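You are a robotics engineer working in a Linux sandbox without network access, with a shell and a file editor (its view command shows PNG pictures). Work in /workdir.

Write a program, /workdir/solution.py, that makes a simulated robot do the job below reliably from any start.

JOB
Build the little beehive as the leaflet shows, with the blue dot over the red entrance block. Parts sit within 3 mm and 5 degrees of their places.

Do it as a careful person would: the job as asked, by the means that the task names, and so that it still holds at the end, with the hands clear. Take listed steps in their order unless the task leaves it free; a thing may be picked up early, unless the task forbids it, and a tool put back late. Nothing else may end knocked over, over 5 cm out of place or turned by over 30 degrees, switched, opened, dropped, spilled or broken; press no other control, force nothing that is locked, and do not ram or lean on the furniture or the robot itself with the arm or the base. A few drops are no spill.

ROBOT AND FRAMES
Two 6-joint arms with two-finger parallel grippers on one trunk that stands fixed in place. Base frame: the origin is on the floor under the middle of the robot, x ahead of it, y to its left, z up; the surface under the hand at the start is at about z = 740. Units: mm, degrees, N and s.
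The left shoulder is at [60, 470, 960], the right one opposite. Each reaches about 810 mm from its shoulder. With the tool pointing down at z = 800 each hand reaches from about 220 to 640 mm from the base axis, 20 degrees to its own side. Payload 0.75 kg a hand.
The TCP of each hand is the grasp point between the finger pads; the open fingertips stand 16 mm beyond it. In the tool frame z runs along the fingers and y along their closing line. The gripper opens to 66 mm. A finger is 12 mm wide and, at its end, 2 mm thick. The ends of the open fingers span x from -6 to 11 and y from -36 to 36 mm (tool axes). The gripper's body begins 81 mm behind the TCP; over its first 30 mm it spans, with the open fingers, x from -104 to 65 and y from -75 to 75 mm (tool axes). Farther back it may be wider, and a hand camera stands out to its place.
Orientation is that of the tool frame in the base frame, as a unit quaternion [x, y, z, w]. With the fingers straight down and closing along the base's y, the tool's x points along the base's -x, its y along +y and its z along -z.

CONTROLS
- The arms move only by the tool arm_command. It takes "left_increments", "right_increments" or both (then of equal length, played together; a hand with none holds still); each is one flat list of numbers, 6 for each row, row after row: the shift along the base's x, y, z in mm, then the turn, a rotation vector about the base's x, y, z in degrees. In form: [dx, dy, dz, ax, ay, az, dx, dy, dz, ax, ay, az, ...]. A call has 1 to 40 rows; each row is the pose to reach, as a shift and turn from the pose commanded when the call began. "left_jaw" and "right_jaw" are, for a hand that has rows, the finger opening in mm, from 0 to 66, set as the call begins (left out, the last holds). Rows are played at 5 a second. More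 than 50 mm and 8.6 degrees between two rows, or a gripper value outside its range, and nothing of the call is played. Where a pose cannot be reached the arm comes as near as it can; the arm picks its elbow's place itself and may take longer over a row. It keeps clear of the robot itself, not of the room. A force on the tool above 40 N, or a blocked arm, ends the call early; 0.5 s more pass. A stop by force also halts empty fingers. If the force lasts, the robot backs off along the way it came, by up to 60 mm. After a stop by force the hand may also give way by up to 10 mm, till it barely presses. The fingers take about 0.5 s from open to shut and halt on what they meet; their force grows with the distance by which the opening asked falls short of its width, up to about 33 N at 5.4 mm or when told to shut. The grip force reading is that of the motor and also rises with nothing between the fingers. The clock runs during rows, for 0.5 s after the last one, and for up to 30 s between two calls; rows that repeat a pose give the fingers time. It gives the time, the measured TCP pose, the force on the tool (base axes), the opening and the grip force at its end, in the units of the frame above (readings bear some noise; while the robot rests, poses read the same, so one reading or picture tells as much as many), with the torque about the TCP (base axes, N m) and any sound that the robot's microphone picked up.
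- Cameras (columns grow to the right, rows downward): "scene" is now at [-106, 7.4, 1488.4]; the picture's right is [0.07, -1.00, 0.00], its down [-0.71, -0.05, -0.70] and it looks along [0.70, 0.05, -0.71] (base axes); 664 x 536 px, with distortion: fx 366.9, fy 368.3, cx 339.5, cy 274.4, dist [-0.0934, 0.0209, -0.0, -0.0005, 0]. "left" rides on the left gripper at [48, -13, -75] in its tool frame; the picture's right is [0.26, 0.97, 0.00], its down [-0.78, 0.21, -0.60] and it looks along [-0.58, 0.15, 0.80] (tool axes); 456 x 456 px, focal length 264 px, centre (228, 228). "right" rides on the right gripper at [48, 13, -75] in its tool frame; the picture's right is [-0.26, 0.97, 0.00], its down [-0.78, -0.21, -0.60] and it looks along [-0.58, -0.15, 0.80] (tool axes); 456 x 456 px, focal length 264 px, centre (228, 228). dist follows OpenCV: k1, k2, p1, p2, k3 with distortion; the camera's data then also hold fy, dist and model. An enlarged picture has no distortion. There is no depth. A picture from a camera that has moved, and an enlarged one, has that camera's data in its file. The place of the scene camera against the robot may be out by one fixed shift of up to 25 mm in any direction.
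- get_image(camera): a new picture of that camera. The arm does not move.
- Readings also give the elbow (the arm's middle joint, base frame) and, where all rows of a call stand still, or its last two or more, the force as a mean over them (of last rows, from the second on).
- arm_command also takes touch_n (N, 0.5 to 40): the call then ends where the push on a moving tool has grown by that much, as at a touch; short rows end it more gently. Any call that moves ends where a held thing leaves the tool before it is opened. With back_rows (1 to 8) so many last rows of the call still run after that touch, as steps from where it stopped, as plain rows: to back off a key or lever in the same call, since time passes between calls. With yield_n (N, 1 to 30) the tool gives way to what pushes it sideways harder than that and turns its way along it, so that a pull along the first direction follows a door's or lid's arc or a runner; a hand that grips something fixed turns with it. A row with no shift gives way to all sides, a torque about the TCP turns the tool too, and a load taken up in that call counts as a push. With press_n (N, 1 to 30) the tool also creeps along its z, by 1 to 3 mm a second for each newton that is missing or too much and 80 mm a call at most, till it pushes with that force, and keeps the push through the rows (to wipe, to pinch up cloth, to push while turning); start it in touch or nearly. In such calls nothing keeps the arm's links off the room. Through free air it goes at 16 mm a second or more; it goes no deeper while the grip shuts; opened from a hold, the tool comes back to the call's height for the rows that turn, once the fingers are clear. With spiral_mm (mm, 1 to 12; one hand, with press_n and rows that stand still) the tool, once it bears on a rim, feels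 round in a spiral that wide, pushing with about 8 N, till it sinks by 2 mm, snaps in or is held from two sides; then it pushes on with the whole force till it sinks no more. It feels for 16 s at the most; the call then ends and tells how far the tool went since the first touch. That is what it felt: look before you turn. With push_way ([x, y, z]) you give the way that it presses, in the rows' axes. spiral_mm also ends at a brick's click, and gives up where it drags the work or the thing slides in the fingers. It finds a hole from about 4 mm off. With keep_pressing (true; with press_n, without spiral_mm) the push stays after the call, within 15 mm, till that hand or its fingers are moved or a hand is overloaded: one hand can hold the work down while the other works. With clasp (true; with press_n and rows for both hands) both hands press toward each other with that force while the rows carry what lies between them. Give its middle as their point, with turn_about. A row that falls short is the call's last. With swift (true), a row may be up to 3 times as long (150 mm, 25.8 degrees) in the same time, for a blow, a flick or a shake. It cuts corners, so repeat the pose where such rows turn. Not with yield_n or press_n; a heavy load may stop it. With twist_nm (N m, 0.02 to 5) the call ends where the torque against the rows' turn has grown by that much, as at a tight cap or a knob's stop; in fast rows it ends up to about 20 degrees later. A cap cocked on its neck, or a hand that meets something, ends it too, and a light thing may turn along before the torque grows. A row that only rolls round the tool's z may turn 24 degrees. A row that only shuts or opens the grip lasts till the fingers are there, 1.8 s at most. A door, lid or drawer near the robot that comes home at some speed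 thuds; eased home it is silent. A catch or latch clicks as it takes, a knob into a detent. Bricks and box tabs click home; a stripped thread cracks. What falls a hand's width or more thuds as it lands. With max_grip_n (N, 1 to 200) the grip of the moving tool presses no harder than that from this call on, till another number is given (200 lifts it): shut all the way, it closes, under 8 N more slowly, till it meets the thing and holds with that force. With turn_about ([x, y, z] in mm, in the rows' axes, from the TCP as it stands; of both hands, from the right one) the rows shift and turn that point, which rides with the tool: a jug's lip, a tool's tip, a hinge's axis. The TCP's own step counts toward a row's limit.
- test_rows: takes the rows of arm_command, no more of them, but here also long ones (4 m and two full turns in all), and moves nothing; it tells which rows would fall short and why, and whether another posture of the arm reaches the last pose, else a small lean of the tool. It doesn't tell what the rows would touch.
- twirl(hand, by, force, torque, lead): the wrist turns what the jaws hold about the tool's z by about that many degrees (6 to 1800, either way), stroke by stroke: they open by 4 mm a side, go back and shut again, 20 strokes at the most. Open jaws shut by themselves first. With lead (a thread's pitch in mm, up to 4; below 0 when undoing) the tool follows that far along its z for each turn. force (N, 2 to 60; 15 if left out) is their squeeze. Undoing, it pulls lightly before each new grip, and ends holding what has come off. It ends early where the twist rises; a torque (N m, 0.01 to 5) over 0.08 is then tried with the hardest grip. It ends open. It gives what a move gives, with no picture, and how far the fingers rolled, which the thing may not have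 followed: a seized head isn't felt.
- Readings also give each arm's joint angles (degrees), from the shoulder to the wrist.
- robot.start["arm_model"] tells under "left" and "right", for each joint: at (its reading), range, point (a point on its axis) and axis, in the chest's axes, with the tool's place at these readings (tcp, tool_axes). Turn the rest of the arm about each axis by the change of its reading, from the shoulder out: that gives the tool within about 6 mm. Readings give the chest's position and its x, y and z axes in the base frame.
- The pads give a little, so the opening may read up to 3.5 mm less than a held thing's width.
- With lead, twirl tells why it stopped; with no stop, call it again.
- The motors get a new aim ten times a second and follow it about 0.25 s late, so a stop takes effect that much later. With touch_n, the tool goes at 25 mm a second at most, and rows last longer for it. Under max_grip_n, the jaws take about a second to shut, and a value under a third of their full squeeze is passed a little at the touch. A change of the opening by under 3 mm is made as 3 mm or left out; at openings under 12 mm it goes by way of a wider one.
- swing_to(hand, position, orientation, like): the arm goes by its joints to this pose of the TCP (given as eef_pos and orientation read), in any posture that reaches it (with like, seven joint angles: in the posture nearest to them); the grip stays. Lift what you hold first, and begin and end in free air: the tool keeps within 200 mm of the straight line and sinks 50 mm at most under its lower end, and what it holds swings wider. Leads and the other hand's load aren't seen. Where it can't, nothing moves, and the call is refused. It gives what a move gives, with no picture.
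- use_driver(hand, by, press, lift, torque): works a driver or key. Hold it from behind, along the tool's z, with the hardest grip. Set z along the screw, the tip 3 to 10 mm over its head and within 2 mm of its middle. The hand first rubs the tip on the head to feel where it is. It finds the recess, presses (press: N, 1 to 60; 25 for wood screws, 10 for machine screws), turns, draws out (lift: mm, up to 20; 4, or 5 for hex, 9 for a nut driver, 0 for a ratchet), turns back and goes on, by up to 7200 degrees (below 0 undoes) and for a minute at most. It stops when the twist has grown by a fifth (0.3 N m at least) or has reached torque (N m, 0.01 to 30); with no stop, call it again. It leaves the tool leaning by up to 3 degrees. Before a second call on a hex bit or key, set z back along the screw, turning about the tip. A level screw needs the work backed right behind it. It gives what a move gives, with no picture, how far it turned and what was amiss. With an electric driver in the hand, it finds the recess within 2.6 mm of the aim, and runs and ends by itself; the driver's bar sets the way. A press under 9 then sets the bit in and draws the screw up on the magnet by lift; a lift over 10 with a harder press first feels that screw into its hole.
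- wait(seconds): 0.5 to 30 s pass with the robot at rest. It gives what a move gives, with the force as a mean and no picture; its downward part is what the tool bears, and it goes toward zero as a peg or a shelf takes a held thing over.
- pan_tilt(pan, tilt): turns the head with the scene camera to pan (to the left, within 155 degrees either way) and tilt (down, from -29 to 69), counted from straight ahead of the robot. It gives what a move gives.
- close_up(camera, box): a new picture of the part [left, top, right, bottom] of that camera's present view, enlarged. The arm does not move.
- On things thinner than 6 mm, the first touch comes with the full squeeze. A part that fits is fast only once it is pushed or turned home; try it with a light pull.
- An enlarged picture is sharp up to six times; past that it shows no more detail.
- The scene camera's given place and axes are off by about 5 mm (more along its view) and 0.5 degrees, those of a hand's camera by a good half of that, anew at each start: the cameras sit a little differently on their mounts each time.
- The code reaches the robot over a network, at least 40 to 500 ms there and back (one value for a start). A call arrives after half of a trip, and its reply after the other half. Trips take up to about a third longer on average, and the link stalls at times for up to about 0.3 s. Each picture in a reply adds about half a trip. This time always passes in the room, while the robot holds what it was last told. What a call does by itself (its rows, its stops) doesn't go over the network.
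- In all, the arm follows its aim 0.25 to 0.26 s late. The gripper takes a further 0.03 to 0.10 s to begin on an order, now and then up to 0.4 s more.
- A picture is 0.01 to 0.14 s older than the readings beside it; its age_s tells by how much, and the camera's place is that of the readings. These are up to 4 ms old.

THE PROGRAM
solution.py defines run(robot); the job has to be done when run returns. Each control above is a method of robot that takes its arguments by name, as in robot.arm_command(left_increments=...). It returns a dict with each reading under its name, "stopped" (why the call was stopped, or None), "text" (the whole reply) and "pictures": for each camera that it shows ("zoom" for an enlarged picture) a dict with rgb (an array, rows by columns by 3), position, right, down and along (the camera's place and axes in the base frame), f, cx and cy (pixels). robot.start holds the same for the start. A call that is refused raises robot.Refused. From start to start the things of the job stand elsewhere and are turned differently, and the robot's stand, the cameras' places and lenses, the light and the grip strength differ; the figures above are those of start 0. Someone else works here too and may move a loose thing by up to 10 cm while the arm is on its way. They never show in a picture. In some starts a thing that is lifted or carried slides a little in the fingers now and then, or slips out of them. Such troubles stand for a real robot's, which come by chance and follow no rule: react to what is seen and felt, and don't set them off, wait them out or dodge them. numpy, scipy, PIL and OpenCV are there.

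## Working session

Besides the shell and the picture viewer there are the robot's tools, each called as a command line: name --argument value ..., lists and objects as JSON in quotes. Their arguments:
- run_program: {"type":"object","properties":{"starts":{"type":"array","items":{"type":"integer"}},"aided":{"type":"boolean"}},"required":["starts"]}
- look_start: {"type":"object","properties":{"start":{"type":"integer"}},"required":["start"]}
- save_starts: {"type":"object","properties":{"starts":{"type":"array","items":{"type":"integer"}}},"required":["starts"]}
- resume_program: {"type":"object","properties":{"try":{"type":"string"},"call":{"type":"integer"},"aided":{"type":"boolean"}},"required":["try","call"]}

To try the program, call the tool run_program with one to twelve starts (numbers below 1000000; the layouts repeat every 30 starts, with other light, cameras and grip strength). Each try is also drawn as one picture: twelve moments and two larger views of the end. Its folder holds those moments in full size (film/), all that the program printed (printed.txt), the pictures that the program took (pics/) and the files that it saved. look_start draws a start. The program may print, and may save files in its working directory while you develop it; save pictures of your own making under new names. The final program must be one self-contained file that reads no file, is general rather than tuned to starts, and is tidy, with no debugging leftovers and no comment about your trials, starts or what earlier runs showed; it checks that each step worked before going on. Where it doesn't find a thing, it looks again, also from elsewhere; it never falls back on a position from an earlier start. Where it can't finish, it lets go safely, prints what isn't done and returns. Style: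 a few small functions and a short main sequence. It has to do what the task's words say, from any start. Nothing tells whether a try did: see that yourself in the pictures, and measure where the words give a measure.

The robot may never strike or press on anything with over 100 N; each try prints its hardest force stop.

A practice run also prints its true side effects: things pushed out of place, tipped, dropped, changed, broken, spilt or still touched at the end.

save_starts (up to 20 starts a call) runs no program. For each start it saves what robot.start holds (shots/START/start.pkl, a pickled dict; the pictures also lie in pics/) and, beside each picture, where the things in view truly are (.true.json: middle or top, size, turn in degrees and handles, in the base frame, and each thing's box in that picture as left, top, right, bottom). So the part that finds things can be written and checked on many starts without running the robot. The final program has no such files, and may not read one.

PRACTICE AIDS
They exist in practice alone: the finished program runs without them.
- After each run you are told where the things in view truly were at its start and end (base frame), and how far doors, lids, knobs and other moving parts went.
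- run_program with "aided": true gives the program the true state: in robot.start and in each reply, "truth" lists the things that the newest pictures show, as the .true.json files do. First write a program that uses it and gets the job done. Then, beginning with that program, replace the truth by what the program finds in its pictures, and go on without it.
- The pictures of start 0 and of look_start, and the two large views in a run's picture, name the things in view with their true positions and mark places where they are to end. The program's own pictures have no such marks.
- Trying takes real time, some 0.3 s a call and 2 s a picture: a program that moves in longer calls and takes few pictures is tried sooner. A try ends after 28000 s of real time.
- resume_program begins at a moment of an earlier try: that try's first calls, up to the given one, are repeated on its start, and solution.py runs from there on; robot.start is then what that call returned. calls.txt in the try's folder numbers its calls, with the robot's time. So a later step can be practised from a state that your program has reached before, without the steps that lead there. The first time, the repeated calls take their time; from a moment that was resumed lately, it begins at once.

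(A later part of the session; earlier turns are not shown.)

```bash
cd /workdir && cat src/a_geom.py src/b_shape.py src/c_world.py
```

```text
"""Builds the little beehive.

Every part has a solid model whose edges are fitted to the pictures of the three cameras. One filter
keeps the places of the parts together with the errors of the arms and cameras. Grasps, hand-overs
and paths are planned in that model, and a part is steered home by its fitted place against the hive.
"""
from collections import namedtuple
from itertools import combinations, islice, product
from operator import attrgetter

import cv2
import numpy as np
from scipy.linalg import block_diag
from scipy.spatial import ConvexHull
from scipy.spatial.transform import Rotation

inv, norm = np.linalg.inv, np.linalg.norm
RNG = np.random.default_rng(0)
TABLE_Z = 740.0


class Trouble(Exception):
    """A step did not work out."""


# ---------------------------------------------------------------- poses (4 x 4, mm and degrees)

def pose(shift=(0, 0, 0), turn=(0, 0, 0)):
    T = np.eye(4)
    T[:3, :3] = cv2.Rodrigues(np.radians(np.asarray(turn, float)))[0]
    T[:3, 3] = shift
    return T


def move(x=0, y=0, z=0):
    return pose((x, y, z))


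def rx(angle):
    return pose(turn=(angle, 0, 0))


def ry(angle):
    return pose(turn=(0, angle, 0))


def rz(angle):
    return pose(turn=(0, 0, angle))


def apply(T, points):
    return np.asarray(points, float) @ T[:3, :3].T + T[:3, 3]


def twist(T):
    """Shift and rotation vector of a pose."""
    return np.r_[T[:3, 3], Rotation.from_matrix(T[:3, :3]).as_rotvec(degrees=True)]


def adjoint(T):
    """Turns a small motion in the frame T into the same motion in the outer frame."""
    A = np.zeros((6, 6))
    A[:3, :3] = A[3:, 3:] = T[:3, :3]
    A[:3, 3:] = np.radians(np.cross(T[:3, 3], T[:3, :3].T).T)
    return A


def apart(A, B, distance, angle):
    """How far two poses are apart, in units of this distance or this angle, whichever gives more."""
    t = twist(inv(A) @ B)
    return max(norm(t[:3]) / distance, norm(t[3:]) / angle)


def between(A, B, share):
    t = twist(inv(A) @ B) * share
    return A @ pose(t[:3], t[3:])


def eased(length):
    """Shares of a way of this many steps, with a gentle start and end."""
    t = np.linspace(0, 1, int(1.4 * length) + 2)[1:]
    return t - 0.06 * np.sin(2 * np.pi * t)


def unit(v):
    return v / np.maximum(norm(v, axis=-1, keepdims=True), 1e-9)


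def tool(point, heading, tilt):
    """A hand that points down, has its camera toward `heading` and leans its fingers that way by `tilt`."""
    return move(*point) @ rz(heading) @ ry(-tilt) @ rx(180)


# ---------------------------------------------------------------- solid models

TABLE, WOOD, WHITE, RED, BLUE, GREEN, GREY, COMB, ROBOT = range(9)
COLOURS = np.log([(136, 108, 86), (233, 185, 132), (228, 216, 204), (187, 76, 66), (75, 113, 165),
                  (105, 135, 110), (113, 108, 102), (140, 108, 53), (69, 68, 69)])


class Shape:
    """A union of convex solids, each given as (material, corner points)."""

    def __init__(self, solids):
        faces, ends, sides, count = [], [], [], 0
        for _, points in solids:
            planes = ConvexHull(points).equations
            on = np.abs(points @ planes[:, :3].T + planes[:, 3]) < 1e-3
            first = np.unique(on, axis=1, return_index=True)[1]
            planes, on = planes[first], on[:, first]
            faces.append(planes)
            for i, j in combinations(range(len(points)), 2):
                if (on[i] & on[j]).sum() == 2:
                    ends.append((count + i, count + j))
                    sides.append(planes[on[i] & on[j], :3])
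            count += len(points)
        most = max(map(len, faces))
        self.planes = np.array([np.resize(f, (most, 4)) for f in faces], np.float32)
        self.materials = np.array([m for m, _ in solids])
        self.centres = np.array([(p.min(0) + p.max(0)) / 2 for _, p in solids])
        self.radii = np.array([norm(p.max(0) - p.min(0)) / 2 for _, p in solids])
        self.corners, self.ends = np.vstack([p for _, p in solids]), np.array(ends)
        self.edges, self.sides = self.corners[self.ends], np.array(sides)
        self.low, self.high = self.corners.min(0), self.corners.max(0)
        self.middle, self.radius = (self.low + self.high) / 2, norm(self.high - self.low) / 2
        self.points = np.vstack([self.corners, self.outline(np.clip(self.radius / 10, 4, 10))[0]])

    def cast(self, origin, rays):
        """Distance, surface normal and material where each ray first meets the shape."""
        distance, normal = np.full(len(rays), np.inf), np.zeros((len(rays), 3))
        material = np.zeros(len(rays), int)
        centres = self.centres - origin
        ray, solid = np.nonzero((rays @ centres.T) ** 2 > (centres ** 2).sum(1) - self.radii ** 2)
        planes = self.planes[solid]
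        slope = np.einsum('nfk,nk->nf', planes[..., :3], rays[ray].astype(np.float32)) + 1e-9
        t = -(self.planes[..., :3] @ origin + self.planes[..., 3])[solid] / slope
        enter = np.where(slope < 0, t, -np.inf)
        near = enter.max(1)
        hit = np.flatnonzero((near < np.where(slope > 0, t, np.inf).min(1)) & (near > 0))
        hit = hit[np.argsort(-near[hit])]
        distance[ray[hit]] = near[hit]
        normal[ray[hit]] = planes[hit, enter[hit].argmax(1), :3]
        material[ray[hit]] = self.materials[solid[hit]]
        return distance, normal, material

    def clearance(self, points):
        """A lower bound for the distance of each point from the shape."""
        flat = self.planes.reshape(-1, 4)
        heights = points.astype(np.float32) @ flat[:, :3].T + flat[:, 3]
        return heights.reshape(len(points), *self.planes.shape[:2]).max(2).min(1)

    def outline(self, step):
        """Points along all edges, and the edge that each lies on."""
        counts = np.ceil(norm(self.edges[:, 1] - self.edges[:, 0], axis=1) / step).astype(int)
        edge = np.repeat(np.arange(len(counts)), counts)
        share = (np.arange(len(edge)) - np.repeat(np.cumsum(counts) - counts, counts) + 0.5) / counts[edge]
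        start, end = self.edges[edge, 0], self.edges[edge, 1]
        return start + share[:, None] * (end - start), edge


def cuboid(material, xs, ys, zs):
    """A single number stands for the span from minus to plus that number."""
    spans = [(-s, s) if np.isscalar(s) else s for s in (xs, ys, zs)]
    return material, np.array(list(product(*spans)), float)


def prism(material, axis, span, profile):
    """A profile in the other two axes, drawn out over a span along the given axis."""
    return material, np.array([np.insert(np.array(p, float), axis, s) for s in span for p in profile])


def mirrored(axis, *solids):
    flip = np.where(np.arange(3) == axis, -1, 1)
    return list(solids) + [(material, points * flip) for material, points in solids]


def circle(radius, count, height=0):
    return [(radius * np.cos(a), height + radius * np.sin(a)) for a in np.arange(count) * 2 * np.pi / count]


def corner_guide(axis, at, span):
    return [prism(GREY, 1 - axis, span, [(at, 23.6), (at + 1, 23.6), (at, 46), (at + 1, 46)]),
            prism(GREY, 1 - axis, span, [(at, 46), (at + 1, 46), (at + 4.4, 52.6), (at + 5.4, 51.8)])]


def tooth(x):
    end = min(x + 2.8, 46.5)
    return prism(WOOD, 1, (50.1, 57.8), [(x - 2.8, 84.2), (end, 84.2), (x - 2.8, 87.5), (end, 87.5), (x, 92)])


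FINGER = [(ROBOT, np.array([*product((-1.5, 8.4), (0, 1.65), [16]), (19.5, 6.05, -41.4), (20.7, 25.4, -42.4),
                            (-26.9, 6.76, -58.4), (-16.4, 27, -58.4)]))]
KNUCKLE = [cuboid(ROBOT, (-30, 28), (5, 27), (-62, -45)), cuboid(ROBOT, (-26, 23), (7, 32), (-81, -62))]

SHAPES = {name: Shape(solids) for name, solids in {
    'floor': [cuboid(WOOD, 116, (-95, 74), (12.5, 23.6)), cuboid(WOOD, 107, (50.1, 65), (23.6, 39.4)),
              *[prism(WOOD, 0, (-29, 29), [(y - 2.8, 23.6), (y + 2.8, 23.6), (y, 26.6)]) for y in (-68.6, -46.4)],
              *mirrored(0, cuboid(WOOD, (31, 107), (-65, -50.1), (23.6, 39.4)),
                        cuboid(WOOD, (95.1, 107), 50.1, (23.6, 39.4)),
                        *mirrored(1, *corner_guide(0, 107.6, (41, 65.6)), *corner_guide(1, 65.6, (83, 107.6))))],
    'block': [cuboid(RED, 30, 7.5, (8, 15.5)), *mirrored(0, cuboid(RED, (10, 30), 7.5, (0, 8)))],
    'box': [*mirrored(0, cuboid(WHITE, (95, 107), 57.8, (0, 110))), prism(BLUE, 1, (-65.4, -65), circle(21.7, 12, 45.3)),
            *mirrored(1, cuboid(WHITE, 107, (57.8, 65), (0, 110)), cuboid(WOOD, (-95, 46.5), (50.1, 57.8), (0, 84.2)),
                      cuboid(WOOD, (53.5, 95), (50.1, 57.8), (0, 84.2)), *map(tooth, range(-94, 47, 28)))],
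    'screen': [cuboid(GREY, 2.5, 57, (16, 123)), cuboid(GREY, 2.5, 49, (0, 16)), cuboid(WHITE, 2.6, 45.3, (25.5, 108.4))],
    'feeder': [*mirrored(0, cuboid(BLUE, (15, 18), 48, (0, 114))), *mirrored(1, cuboid(BLUE, 15, (45, 48), (0, 114))),
               cuboid(BLUE, 15, 2, (0, 114)), cuboid(BLUE, 15, 45, (0, 3))],
    'frame': [cuboid(WOOD, 10, 56.5, (79, 87.2)), cuboid(WOOD, 3.9, 12.7, (87.2, 102)), cuboid(WOOD, 6, 40, (0, 6)),
              *mirrored(1, cuboid(WOOD, 6, (40, 45.7), (0, 79))), cuboid(COMB, 1.5, 40, (6, 79))],
    'board': [cuboid(WOOD, 107, 65, (5, 9.7)), cuboid(WOOD, 80, 40, (0, 5)), prism(WOOD, 2, (9.7, 28), circle(12.1, 12))],
    'roof': [cuboid(GREEN, 122.5, 8.8, (56, 76)),
             prism(WOOD, 0, (-115, 115), [(-73, 0), (73, 0), (73, 28), (0, 56), (-73, 28)]),
             *mirrored(1, prism(GREEN, 0, (-122.5, 122.5), [(0, 60.3), (83, 28.3), (82, 26), (0, 57.6)]))],
    'rack': [cuboid(GREY, 120, 60, (0, 12)), *[cuboid(GREY, (x + 7, x + 33), 60, (12, 30)) for x in range(-100, 21, 40)],
             *[cuboid(GREY, span, 60, (12, 30)) for span in ((-120, -107), (67, 96.5), (103.5, 120))]],
    'leaflet': [prism(WHITE, 0, (-210, 210), [(-96, 0), (39, 265), (96, 0)])],
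    'trunk': [cuboid(ROBOT, (-210, 120), (-1060, 120), (-167, -127))],
    'shoulder': [cuboid(ROBOT, 70, 70, (-127, -45)), cuboid(ROBOT, 25, 50, (-45, 20))],
    'upper arm': [cuboid(ROBOT, 22, 48, (-25, 70)), cuboid(ROBOT, 16, 24, (70, 270)), cuboid(ROBOT, (-20, 82), 46, (270, 322))],
    'forearm': [cuboid(ROBOT, (-15, 75), 46, 20), cuboid(ROBOT, (75, 198), 22, 17)],
    'cuff': [cuboid(ROBOT, (-102, 13), 27, 21), cuboid(ROBOT, (-102, -42), 22, (21, 37))],
    'wrist': [cuboid(ROBOT, (-12, 72), 26, (-18, 38))],
    'palm': [cuboid(ROBOT, (-28, 26), 75, (-104, -81)), cuboid(ROBOT, (-70, 28), 32, (-130, -100)),
             cuboid(ROBOT, (-112, -62), 25, (-150, -88)), cuboid(ROBOT, (40, 65), 26, (-94, -70))],
    'finger+': FINGER, 'finger-': mirrored(1, *FINGER)[1:], 'knuckle+': KNUCKLE, 'knuckle-': mirrored(1, *KNUCKLE)[2:],
}.items()}


def room(these, those, enough=30.0):
    """The least distance between two lists of (shape, pose), or `enough` where it is more."""
    least = enough
    for (a, A), (b, B) in product(these, those):
        if norm(apply(A, a.middle) - apply(B, b.middle)) < a.radius + b.radius + least:
            for first, second, T in ((a, b, inv(B) @ A), (b, a, inv(A) @ B)):
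                p = apply(T, first.points)
                p = p[((p > second.low - max(least, 0)) & (p < second.high + max(least, 0))).all(1)]
                least = min(least, second.clearance(p).min(initial=least))
    return least


def headroom(these):
    """The height of the lowest corner of a list of (shape, pose) over the table."""
    return min(apply(T, shape.corners)[:, 2].min() for shape, T in these) - TABLE_Z


def leeway(these, those, enough):
    """Like `room`, with the table among the others."""
    return min(headroom(these), room(these, those, enough))


def cast(solids, origin, rays):
    """Distance, normal and material of what each ray meets first in a list of (shape, pose), else of the table."""
    distance = (TABLE_Z - 3 - origin[2]) / np.minimum(rays[:, 2], -1e-3)
    normal, material = np.tile([0., 0., 1.], (len(rays), 1)), np.full(len(rays), TABLE)
    for shape, T in solids:
        centre = apply(T, shape.middle) - origin
        if ((rays @ centre) ** 2 > centre @ centre - shape.radius ** 2).any():
            d, n, m = shape.cast(apply(inv(T), origin), rays @ T[:3, :3])
            nearer = d < distance
            distance[nearer], normal[nearer], material[nearer] = d[nearer], n[nearer] @ T[:3, :3].T, m[nearer]
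    return distance, normal, material


# ---------------------------------------------------------------- what is believed about the room

class Body:
    """Something with a pose, fixed to a parent body or to the room."""

    def __init__(self, name, local, parent):
        self.name, self.shape, self.local, self.parent, self.slot = name, SHAPES.get(name), local, parent, None

    @property
    def pose(self):
        return self.local if self.parent is None else self.parent.pose @ self.local

    @property
    def middle(self):
        return apply(self.pose, self.shape.middle)

    def rides_on(self, other):
        return self is other or (self.parent is not None and self.parent.rides_on(other))


class World:
    """All bodies, and one covariance over the six coordinates of each body whose place is uncertain."""

    def __init__(self):
        self.solids, self.unsure, self.covariance = [], [], np.zeros((0, 0))

    def add(self, name, local=np.eye(4), parent=None, spread=None):
        body = Body(name, local, parent)
        if body.shape:
            self.solids.append(body)
        if spread is not None:
            body.slot = slice(len(self.covariance), len(self.covariance) + 6)
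            self.covariance = block_diag(self.covariance, np.diag(np.square(spread)))
            self.unsure.append(body)
        return body

    def riders(self, body):
        return [b for b in self.solids if b.rides_on(body)]

    def others(self, *bodies):
        """Shape and pose of all that rides on none of these bodies."""
        return [(b.shape, b.pose) for b in self.solids if not any(map(b.rides_on, bodies))]

    def loosen(self, body, spread, frame=None):
        """Allow for a motion of the body; the spread is meant in `frame`, else upright about its middle."""
        A = adjoint(inv(body.pose) @ (move(*body.middle) if frame is None else frame))
        self.covariance[body.slot, body.slot] += A @ np.diag(np.square(spread)) @ A.T

    def put(self, body, T, parent=None):
        """Give the body a new place and forget what was known about the old one."""
        body.parent, body.local = parent, T if parent is None else inv(parent.pose) @ T
        self.covariance[body.slot] = self.covariance[:, body.slot] = 0

    def fade(self, body, kept, spread):
        """Keep only a share of a body's small error, and let a new one of this spread take its place."""
        body.local = between(np.eye(4), body.local, kept)
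        self.covariance[body.slot] *= kept
        self.covariance[:, body.slot] *= kept
        self.loosen(body, np.sqrt(1 - kept ** 2) * np.array(spread), body.pose)

    def motion(self, body):
        """How the body moves in the room with each uncertain coordinate."""
        M = np.zeros((6, len(self.covariance)))
        for link in self.unsure:
            if body.rides_on(link):
                M[:, link.slot] = adjoint(link.pose)
        return M

    def state(self):
        return [b.local for b in self.unsure], self.covariance.copy()

    def restore(self, state, shift=0):
        self.covariance = state[1].copy()
        for body, local, c in zip(self.unsure, state[0], (shift + np.zeros(len(state[1]))).reshape(-1, 6)):
            body.local = local @ pose(c[:3], c[3:])
```

```bash
cd /workdir && cat src/d_vision.py src/e_arm.py
```

```text
# ---------------------------------------------------------------- fitting models to pictures

class View:
    """A picture together with the camera body that took it."""

    def __init__(self, picture, camera):
        self.rgb, self.camera, self.f = picture['rgb'], camera, picture['f']
        self.centre = np.array([picture['cx'], picture['cy']]) - 0.5
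        self.size = np.array(self.rgb.shape[1::-1])
        self.smooth = cv2.GaussianBlur(self.rgb.astype(np.float32) + 20, (0, 0), 0.7)
        self.gradients = {}

    def project(self, points):
        p = apply(inv(self.camera.pose), points)
        depth = np.maximum(p[..., 2], 1)
        return self.centre + self.f * p[..., :2] / depth[..., None], depth

    def rays(self, pixels):
        return unit(np.c_[(pixels - self.centre) / self.f, np.ones(len(pixels))]) @ self.camera.pose[:3, :3].T

    def shows(self, pixels, margin=4):
        return ((pixels > margin) & (pixels < self.size - 1 - margin)).all(-1)

    def gradient(self, scale):
        """Steps of colour to the right and downward at this scale, and their squared size."""
        if scale not in self.gradients:
            image = cv2.GaussianBlur(np.log(self.rgb.astype(np.float32) + 20), (0, 0), scale)
            gx, gy = (cv2.Sobel(image, -1, k, 1 - k, scale=0.3 * scale) for k in (1, 0))
            self.gradients = {scale: (gx, gy, (gx ** 2 + gy ** 2) @ np.ones(3, np.float32))}
        return self.gradients[scale]


def lookup(image, pixels):
    flat = pixels.reshape(len(pixels), -1, 2).astype(np.float32)
    values = cv2.remap(image, flat, None, cv2.INTER_LINEAR, borderMode=cv2.BORDER_REPLICATE)
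    return values.reshape(pixels.shape[:-1] + image.shape[2:])


class Edges:
    """Points on those edges of a body that a view should show, with the change of colour across them."""

    def __init__(self, world, view, body):
        self.view, self.body = view, body
        T, eye, shape = body.pose, view.camera.pose[:3, 3], body.shape
        step = np.clip(7 * norm(body.middle - eye) / view.f, 1.5, 8)
        local, edge = shape.outline(step)
        pixels, depth = view.project(apply(T, local))
        facing = np.einsum('nsk,nk->ns', shape.sides[edge], unit(apply(inv(T), eye) - local))
        crease = np.einsum('nk,nk->n', shape.sides[edge, 0], shape.sides[edge, 1]) < 0.8
        keep = view.shows(pixels) & (depth > 20) & (facing.max(1) > 0) & (crease | (facing.min(1) < 0))
        local, edge, pixels, depth = local[keep], edge[keep], pixels[keep], depth[keep]
        ahead = local + 0.1 * unit(shape.edges[edge, 1] - shape.edges[edge, 0])
        along = view.project(apply(T, ahead))[0] - pixels
        across = unit(along) @ [[0, 1], [-1, 0]]
        offsets = np.array([0, -1.5, 1.5, -4, 4])[:, None, None]
        rays = view.rays((pixels + offsets * across).reshape(-1, 2))
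        distance, normal, material = (a.reshape(5, len(local), *a.shape[1:]) for a in cast(world.others(), eye, rays))
        reach = norm(apply(T, local) - eye, axis=1)
        hidden = distance[0] < reach - 0.7
        if shape.materials[0] != ROBOT:
            hidden |= ((material == ROBOT) & (distance < reach - 4)).any(0)
        flat = (material[1] == material[2]) & ((normal[1] * normal[2]).sum(1) > 0.95)
        keep = ~hidden & ~flat & (norm(along, axis=1) > 0.03 * view.f / depth)
        change = COLOURS[material[2]] - COLOURS[material[1]]
        lit = np.where(change.mean(1) > 0, normal[2, :, 2], normal[1, :, 2]) > 0.6
        hue = change - change.mean(1, keepdims=True)
        sure = lit & (np.abs(change.mean(1)) > 0.4)
        change = np.where(sure[:, None], change, hue * (norm(hue, axis=1, keepdims=True) > 0.38))
        self.local, self.edge, self.across = local[keep], edge[keep], across[keep]
        self.change = unit(change[keep]).astype(np.float32)
        self.plain = norm(change[keep], axis=1) == 0
        self.faint, self.beside = (material[1] == material[2])[keep], material[3:, keep]
        self.scale = view.f / depth[keep]

    def __len__(self):
        return len(self.local)

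    def pixels(self):
        return self.view.project(apply(self.body.pose, self.local))[0]

    def slopes(self, world, root):
        """How the pixels move with each column of `root`, a motion of the uncertain coordinates."""
        camera, points = self.view.camera.pose, apply(self.body.pose, self.local)
        p = apply(inv(camera), points)
        shifting = (np.eye(2, 3) - (p[:, :2] / p[:, 2:])[..., None] * [0, 0, 1]) @ camera[:3, :3].T
        shifting *= self.view.f / p[:, 2, None, None]
        turning = np.radians(np.cross(points[:, None], shifting))
        return np.dstack([shifting, turning]) @ ((world.motion(self.body) - world.motion(self.view.camera)) @ root)

    def strength(self, steps, index=slice(None)):
        """How well steps of colour (point, ..., 3) across the edges agree with the expected ones."""
        spread = (slice(None),) + (None,) * (steps.ndim - 2)
        signed = np.einsum('n...k,nk->n...', steps, self.change[index])
        return np.where(self.plain[index][spread], np.sqrt(np.einsum('...k,...k', steps, steps)), signed)

    def measure(self, reach):
        """Offset of the most likely edge in the picture from each point, and how clear that edge is."""
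        offsets = np.arange(-reach - 2, reach + 2.1, 0.5)
        line = self.pixels()[:, None] + offsets[:, None] * self.across[:, None]
        along = (self.across @ [[0, 1], [-1, 0]])[:, None]
        profile = sum(lookup(self.view.smooth, line + k * along) for k in (-2, 0, 2)) / 3
        s = self.strength((profile[:, 4:] - profile[:, :-4]) / profile.mean(1, keepdims=True))
        peak = (s[:, 1:-1] >= s[:, :-2]) & (s[:, 1:-1] > s[:, 2:])
        clear = np.maximum(s[:, 1:-1], 0) ** 2
        clear = peak * clear / (clear + np.where(self.faint, 0.05, 0.2)[:, None] ** 2)
        best = (clear * np.exp(-0.7 * (offsets[3:-3] / reach) ** 2)).argmax(1)
        row = np.arange(len(best))
        a, b, c = s[row, best], s[row, best + 1], s[row, best + 2]
        fine = np.clip((c - a) / (2 * (2 * b - a - c) + 1e-9), -0.5, 0.5)
        return offsets[3:-3][best] + 0.5 * fine, clear[row, best]


def agreement(e, index, offsets, stride):
    """How well the picture shows each edge point at each pixel offset, from 0 to 1."""
    image = e.view.gradient(max(1.0, 0.55 * stride))
    where = e.pixels()[index, None, None] + offsets
    gx, gy = lookup(image[0], where), lookup(image[1], where)
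    across = e.across[index, None, None].astype(np.float32)
    s = np.maximum(e.strength(gx * across[..., :1] + gy * across[..., 1:], index), 0)
    noise = np.where(e.faint[index], 0.06, 0.25)[:, None, None]
    share = s ** 2 / (lookup(image[2], where) + noise ** 2)
    return np.where(e.view.shows(where, 1), share ** 2, 0.1) * np.where(e.plain[index], 0.6, 1)[:, None, None]


def search(world, edges, root, count=280, half=20):
    """Coarse fit: a swarm of guesses, in units of the columns of `root`, climbs to the best agreement."""
    shares = np.sqrt([len(e) for e in edges])
    grid = np.stack(np.meshgrid(*[np.arange(-half, half + 1)] * 2), -1)
    maps, slopes, weights = [], [], []
    for e, share in zip(edges, shares / shares.sum()):
        index = RNG.permutation(len(e))[:int(share * count) + 1]
        J = e.slopes(world, root)[index]
        stride = np.clip(np.round(2.8 * np.median(norm(J, axis=2).max(1)) / half), 1, 9)
        maps.append(agreement(e, index, grid * stride, stride))
        slopes.append(J / stride)
        weights.append(np.full(len(index), share / len(index)))
    maps, J, weights = np.vstack(maps).astype(np.float32), np.vstack(slopes), np.hstack(weights)
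    squares, ways = np.linalg.eigh(np.einsum('npi,npj->ij', J, J, optimize=True) / len(J))
    telling = squares >= min(0.25, squares[-1])
    sizes, ways = np.sqrt(squares[telling]), ways.T[telling]
    J = (J @ ways.T).transpose(1, 2, 0).astype(np.float32)
    size = 2 * half + 1

    def score(guesses, field):
        u, v = (np.clip(guesses.astype(np.float32) @ j + half + 0.5, 0, size - 1).astype(np.int32) for j in J)
        return field[np.arange(len(maps)) * size ** 2 + v * size + u] @ weights - 0.006 * (guesses ** 2).sum(1)

    swarm = np.linspace(0, 1, 3000)[:, None] ** 0.2 * 1.3 * RNG.standard_normal((3000, len(sizes)))
    for width, kept in ((3, 60), (2, 30), (1, 12), (0.5, 4)):
        widened = cv2.dilate(maps.reshape(-1, size), np.ones((3, 3) if width > 1 else (1, 1)))
        field = cv2.GaussianBlur(widened, (0, 0), 0.6 * width).ravel()
        values = score(swarm, field)
        order = np.argsort(-values)[:kept]
        swarm, values = swarm[order], values[order]
        stride = 1 / np.sqrt(len(sizes) * (sizes / width) ** 2 + 9)
        for _ in range(8):
            tries = swarm[:, None] + RNG.standard_normal((kept, 480 // kept, len(sizes))) * stride
            scores = score(tries.reshape(-1, len(sizes)), field).reshape(kept, -1)
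            better = scores.max(1) > values
            swarm[better], values[better] = tries[better, scores.argmax(1)[better]], scores.max(1)[better]
    return swarm[values.argmax()] @ ways


def refine(world, edges, root, away, reach):
    """One robust least-squares step onto the picture's edges, and the stiffness of the result."""
    offset, clear = np.hstack([e.measure(reach) for e in edges])
    J = np.vstack([np.einsum('np,npk->nk', e.across, e.slopes(world, root)) for e in edges])
    noise = np.hstack([np.hypot(0.4, 0.25 * e.scale) for e in edges])
    crowd = np.hstack([1 + np.bincount(e.edge)[e.edge] / 2 for e in edges])
    step = np.zeros(len(away))
    for width in (reach / 2, reach / 4, 0, 0):
        miss = (offset - J @ step) / np.maximum(width, 1.5 * noise)
        weight = clear / (1 + miss ** 2) ** 2 / noise ** 2 / crowd
        stiffness = J.T @ (J * weight[:, None]) + np.eye(len(away))
        step = np.linalg.solve(stiffness, J.T @ (weight * offset) - away)
    return step, stiffness


def edges_of(world, views, bodies):
    found = [Edges(world, view, body) for view in views for body in bodies]
    return [e for e in found if len(e) >= 8]


def support(edges):
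    """The share of the edge points that the pictures bear out; faint edges count less."""
    borne, total = 0, 3
    for e in edges:
        offset, clear = e.measure(3)
        weight = np.where(e.faint, 0.3, 1)
        borne += weight @ (clear * np.exp(-0.5 * (offset / np.hypot(0.9, 0.45 * e.scale)) ** 2))
        total += weight.sum()
    return borne / total


def fit(world, views, bodies):
    """Move all that is uncertain so that these bodies match the views. Gives their support."""
    state = world.state()
    variances, ways = np.linalg.eigh(world.covariance)
    root = (ways * np.sqrt(np.abs(variances)))[:, variances > 1e-7]
    away, stiffness = np.zeros(root.shape[1]), np.eye(root.shape[1])
    edges = edges_of(world, views, bodies)
    for scale in (1, 0.3):
        if edges:
            away += scale * search(world, edges, scale * root)
            world.restore(state, root @ away)
            edges = edges_of(world, views, bodies)
    for reach in (7, 5, 3) if edges else ():
        step, stiffness = refine(world, edges, root, away, reach)
        away += step
        world.restore(state, root @ away)
    world.covariance = root @ inv(stiffness) @ root.T
    return support(edges)


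# ---------------------------------------------------------------- cameras and arms

class Camera:
    def __init__(self, robot, name, body):
        self.robot, self.name, self.body = robot, name, body
        self.whole = View(robot.start['pictures'][name], body)
        self.bend = np.array(robot.start['pictures'][name].get('dist', (0, 0))[:2])

    def view(self, points=None, margin=25):
        """A new picture, enlarged to these points; None where they lie outside of it."""
        whole, middle, share = self.whole, self.whole.size / 2, 1
        if points is not None:
            pixels, depth = whole.project(points)
            r2 = np.minimum(((pixels - whole.centre) ** 2).sum(1, keepdims=True) / whole.f ** 2, 2)
            pixels = whole.centre + (pixels - whole.centre) * (1 + self.bend[0] * r2 + self.bend[1] * r2 ** 2)
            seen = whole.shows(pixels) & (depth > 20)
            if not seen.any():
                return None
            rim = (margin * whole.f / depth)[seen, None]
            low, high = (pixels[seen] - rim).min(0), (pixels[seen] + rim).max(0)
            middle, share = (low + high) / 2, np.clip(((high - low) / whole.size).max(), 1 / 6, 1)
        size = np.round(share * whole.size)
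        corner = np.clip(np.round(middle - size / 2), 0, whole.size - size)
        reply = self.robot.close_up(camera=self.name, box=[int(n) for n in (*corner, *corner + size)])
        return View(reply['pictures']['zoom'], self.body)


Link = namedtuple('Link', 'name mount axis limits error')
LINKS = [Link('shoulder', move(), (0, 0, 1), (-150, 150), 1.0), Link('upper arm', move(), (0, 1, 0), (-70, 66), 0.6),
         Link('forearm', move(60, 0, 300) @ ry(-90), (0, 1, 0), (28, 160), 0.7),
         Link('cuff', move(300), (1, 0, 0), (-150, 150), 2.5), Link('wrist', move(), (0, 1, 0), (15, 121), 1.8),
         Link('palm', move(199.8) @ ry(90), (0, 0, 1), (-172, 172), 2.8)]
AXES, LIMITS = np.array([k.axis for k in LINKS]), np.array([k.limits for k in LINKS])
CAMERA_MOUNTS = {'left': pose((48.58, -12.22, -74.89), (-31.136, -23.987, 72.418)),
                 'right': pose((47.95, 13.60, -74.32), (-25.702, -33.395, 100.821))}
WIDE = 66


def link_poses(base, angles):
    poses = [base]
    for link, turn in zip(LINKS, AXES * angles[:, None]):
        poses.append(poses[-1] @ link.mount @ pose(turn=turn))
    return poses[1:]


def angles_for(base, T):
    """The joint angles that give the tool this pose; the arm is stretched where it is too far."""
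    T = inv(base) @ T
    wrist = T[:3, 3] - 199.8 * T[:3, 2]
    span, upper = norm(wrist), np.hypot(60, 300)
    heading, slope = np.degrees([np.arctan2(wrist[1], wrist[0]), np.arcsin(wrist[2] / span)])
    rise, fall = (np.degrees(np.arccos(min(1, (a * a + span * span - b * b) / (2 * a * span))))
                  for a, b in ((upper, 300), (300, upper)))
    second = np.degrees(np.arctan2(300, 60)) - slope - rise
    M = (ry(slope - fall) @ rz(-heading) @ T @ ry(-90))[:3, :3]
    hand = np.arctan2(M[1, 0], -M[2, 0]), np.arccos(np.clip(M[0, 0], -1, 1)), np.arctan2(M[0, 1], M[0, 2])
    return np.r_[heading, second, 90 - second - slope + fall, np.degrees(hand)]


def fingers_at(T, opening):
    return [(SHAPES[name + side], T @ move(y=sign * opening / 2))
            for name in ('finger', 'knuckle') for side, sign in (('+', 1), ('-', -1))]


class Reach:
    """An arm's geometry as it is now believed to be, for trying out postures."""

    def __init__(self, arm):
        self.arm, self.base, self.rest_error = arm, arm.base.local, arm.hand.local
        self.errors = np.array([twist(inv(link.mount @ pose(turn=turn)) @ body.local)[3:] @ link.axis
                                for link, body, turn in zip(LINKS, arm.links, AXES * arm.angles[:, None])])

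    def angles(self, T):
        return angles_for(self.base, T @ inv(self.rest_error)) - self.errors

    def pose(self, angles):
        return link_poses(self.base, angles + self.errors)[-1] @ self.rest_error

    def limbs(self, angles):
        return [(SHAPES[k.name], T) for k, T in zip(LINKS, link_poses(self.base, angles + self.errors))][2:]

    def solids(self, angles):
        T, load = self.pose(angles), self.arm.load
        return self.limbs(angles) + fingers_at(T, self.arm.opening) + ([(load.shape, T @ load.local)] if load else [])

    def strain(self, *poses):
        """How awkward it is to go through these tool poses; infinite where the arm cannot."""
        angles = np.array([self.angles(T) for T in poses])
        spare = np.minimum(angles - LIMITS[:, 0], LIMITS[:, 1] - angles).min(0)
        if spare.min() < 0 or np.ptp(angles, axis=0).max() > 70:
            return np.inf
        return 2.5 * np.exp(-spare / (10, 5, 14, 15, 9, 5)).sum()


class Arm:
    """One arm. Its joint angles are always meant as the motors read them."""

    def __init__(self, robot, world, name):
        self.robot, self.world, self.name, self.side = robot, world, name, 1 if name == 'left' else -1
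        self.nominal = move(60, 470 * self.side, 960)
        self.base = world.add('base', self.nominal, None, (4, 4, 2.5, 0.3, 0.3, 0))
        self.links = []
        for link in LINKS:
            parent = self.links[-1] if self.links else self.base
            self.links.append(world.add(link.name, link.mount, parent, np.r_[0, 0, 0, link.axis] * link.error))
        self.hand = world.add('hand', parent=self.links[-1], spread=np.zeros(6))
        self.fingers = [world.add(name, parent=self.hand) for name in ('finger+', 'finger-', 'knuckle+', 'knuckle-')]
        self.camera = Camera(robot, name, world.add('eye', CAMERA_MOUNTS[name], self.hand, (2, 2, 3.5, 0.3, 0.3, 0.3)))
        self.rest = angles_for(self.nominal, tool((290, 520 * self.side, 1090), 180, 0))
        self.angles, self.command = np.zeros(6), self.rest
        self.sag, self.sag_doubt = np.array([0, -1, -0.55, 0, 0, 0]), 1
        self.friction = np.array([0.28, 0.62, 0.27, 0.08, 0.05, 0.3])
        self.load, self.held_width = None, 0
        self.read(robot.start)

    def read(self, reply):
        turn = Rotation.from_quat(reply[self.name + '_orientation']).as_rotvec(degrees=True)
        angles = angles_for(self.nominal, pose(reply[self.name + '_eef_pos'], turn))
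        for link, turn in zip(self.links, AXES * (angles - self.angles)[:, None]):
            link.local = link.local @ pose(turn=turn)
        self.world.fade(self.hand, np.exp(-norm(angles - self.angles) / 30 - 0.03), (0.5, 0.5, 0.5, 0.17, 0.17, 0.17))
        self.angles, self.opening = angles, reply[self.name + '_opening']
        for finger, (_, T) in zip(self.fingers, fingers_at(np.eye(4), self.opening)):
            finger.local = T

    def swing_to_rest(self):
        T = link_poses(self.nominal, self.rest)[-1]
        like = np.insert(self.rest * np.where([1, 0, 0, 1, 0, 1], -self.side, 1), 2, 0)
        self.command = self.rest
        self.read(self.robot.swing_to(hand=self.name, position=T[:3, 3].tolist(), like=like.tolist(),
                                      orientation=Rotation.from_matrix(T[:3, :3]).as_quat().tolist()))

    def send(self, commands, **options):
        for first in range(0, len(commands), 40):
            start, rows = link_poses(self.nominal, self.command)[-1], []
            for self.command in commands[first:first + 40]:
                T = link_poses(self.nominal, self.command)[-1]
                rows += [*(T - start)[:3, 3], *twist(T @ inv(start))[3:]]
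            reply = self.robot.arm_command(**{self.name + '_increments': np.array(rows).tolist()}, **options)
            self.read(reply)
            if reply['stopped']:
                self.command = self.angles + self.sag
                raise Trouble(f'the {self.name} arm was stopped: {reply["stopped"]}')

    def play(self, path, free=True, **options):
        """Follow a list of joint angles, leading each joint by its sag and its friction, as learnt in free air."""
        start, at, way, commands = self.angles, self.angles, np.zeros(6), []
        for angles in path:
            moves = np.abs(angles - at) > (0.04, 0.05, 0.07, 0.08, 0.08, 0.12)
            way, at = np.where(moves, np.sign(angles - at), way), np.where(moves, angles, at)
            commands.append(angles + self.sag + way * self.friction)
        self.send(commands + commands[-1:], **options)
        self.sag_doubt += 0.08 + norm(self.angles - start) / 12
        if free:
            late, trust = path[-1] - self.angles, 1 / (1 + self.sag_doubt)
            self.friction = np.clip(self.friction + 0.2 * trust * way * late, 0.02, 0.9)
            self.sag, self.sag_doubt = self.sag + (1 - trust) * late, 1 - trust

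    def line(self, T, step=10, free=True):
        reach, start = Reach(self), self.hand.pose
        path = [reach.angles(between(start, T, share)) for share in eased(apart(start, T, step, 2))]
        if np.abs(np.diff([self.angles, *path], axis=0)).max() > 12:
            raise Trouble(f'the {self.name} arm cannot go straight there')
        self.play(path, free)

    def settle(self, T, tolerance=1.1):
        """Go to this tool pose, and again while the arm has come to rest beside it."""
        for _ in range(5):
            if apart(self.hand.pose, T, tolerance, 0.4 * tolerance) > 1:
                self.line(T, 7)

    def grip(self, jaw):
        self.play([self.angles] * 2, False, **{self.name + '_jaw': float(jaw)})
        self.sag_doubt += 1

    def holds(self):
        return self.opening > self.held_width - 2.5
```

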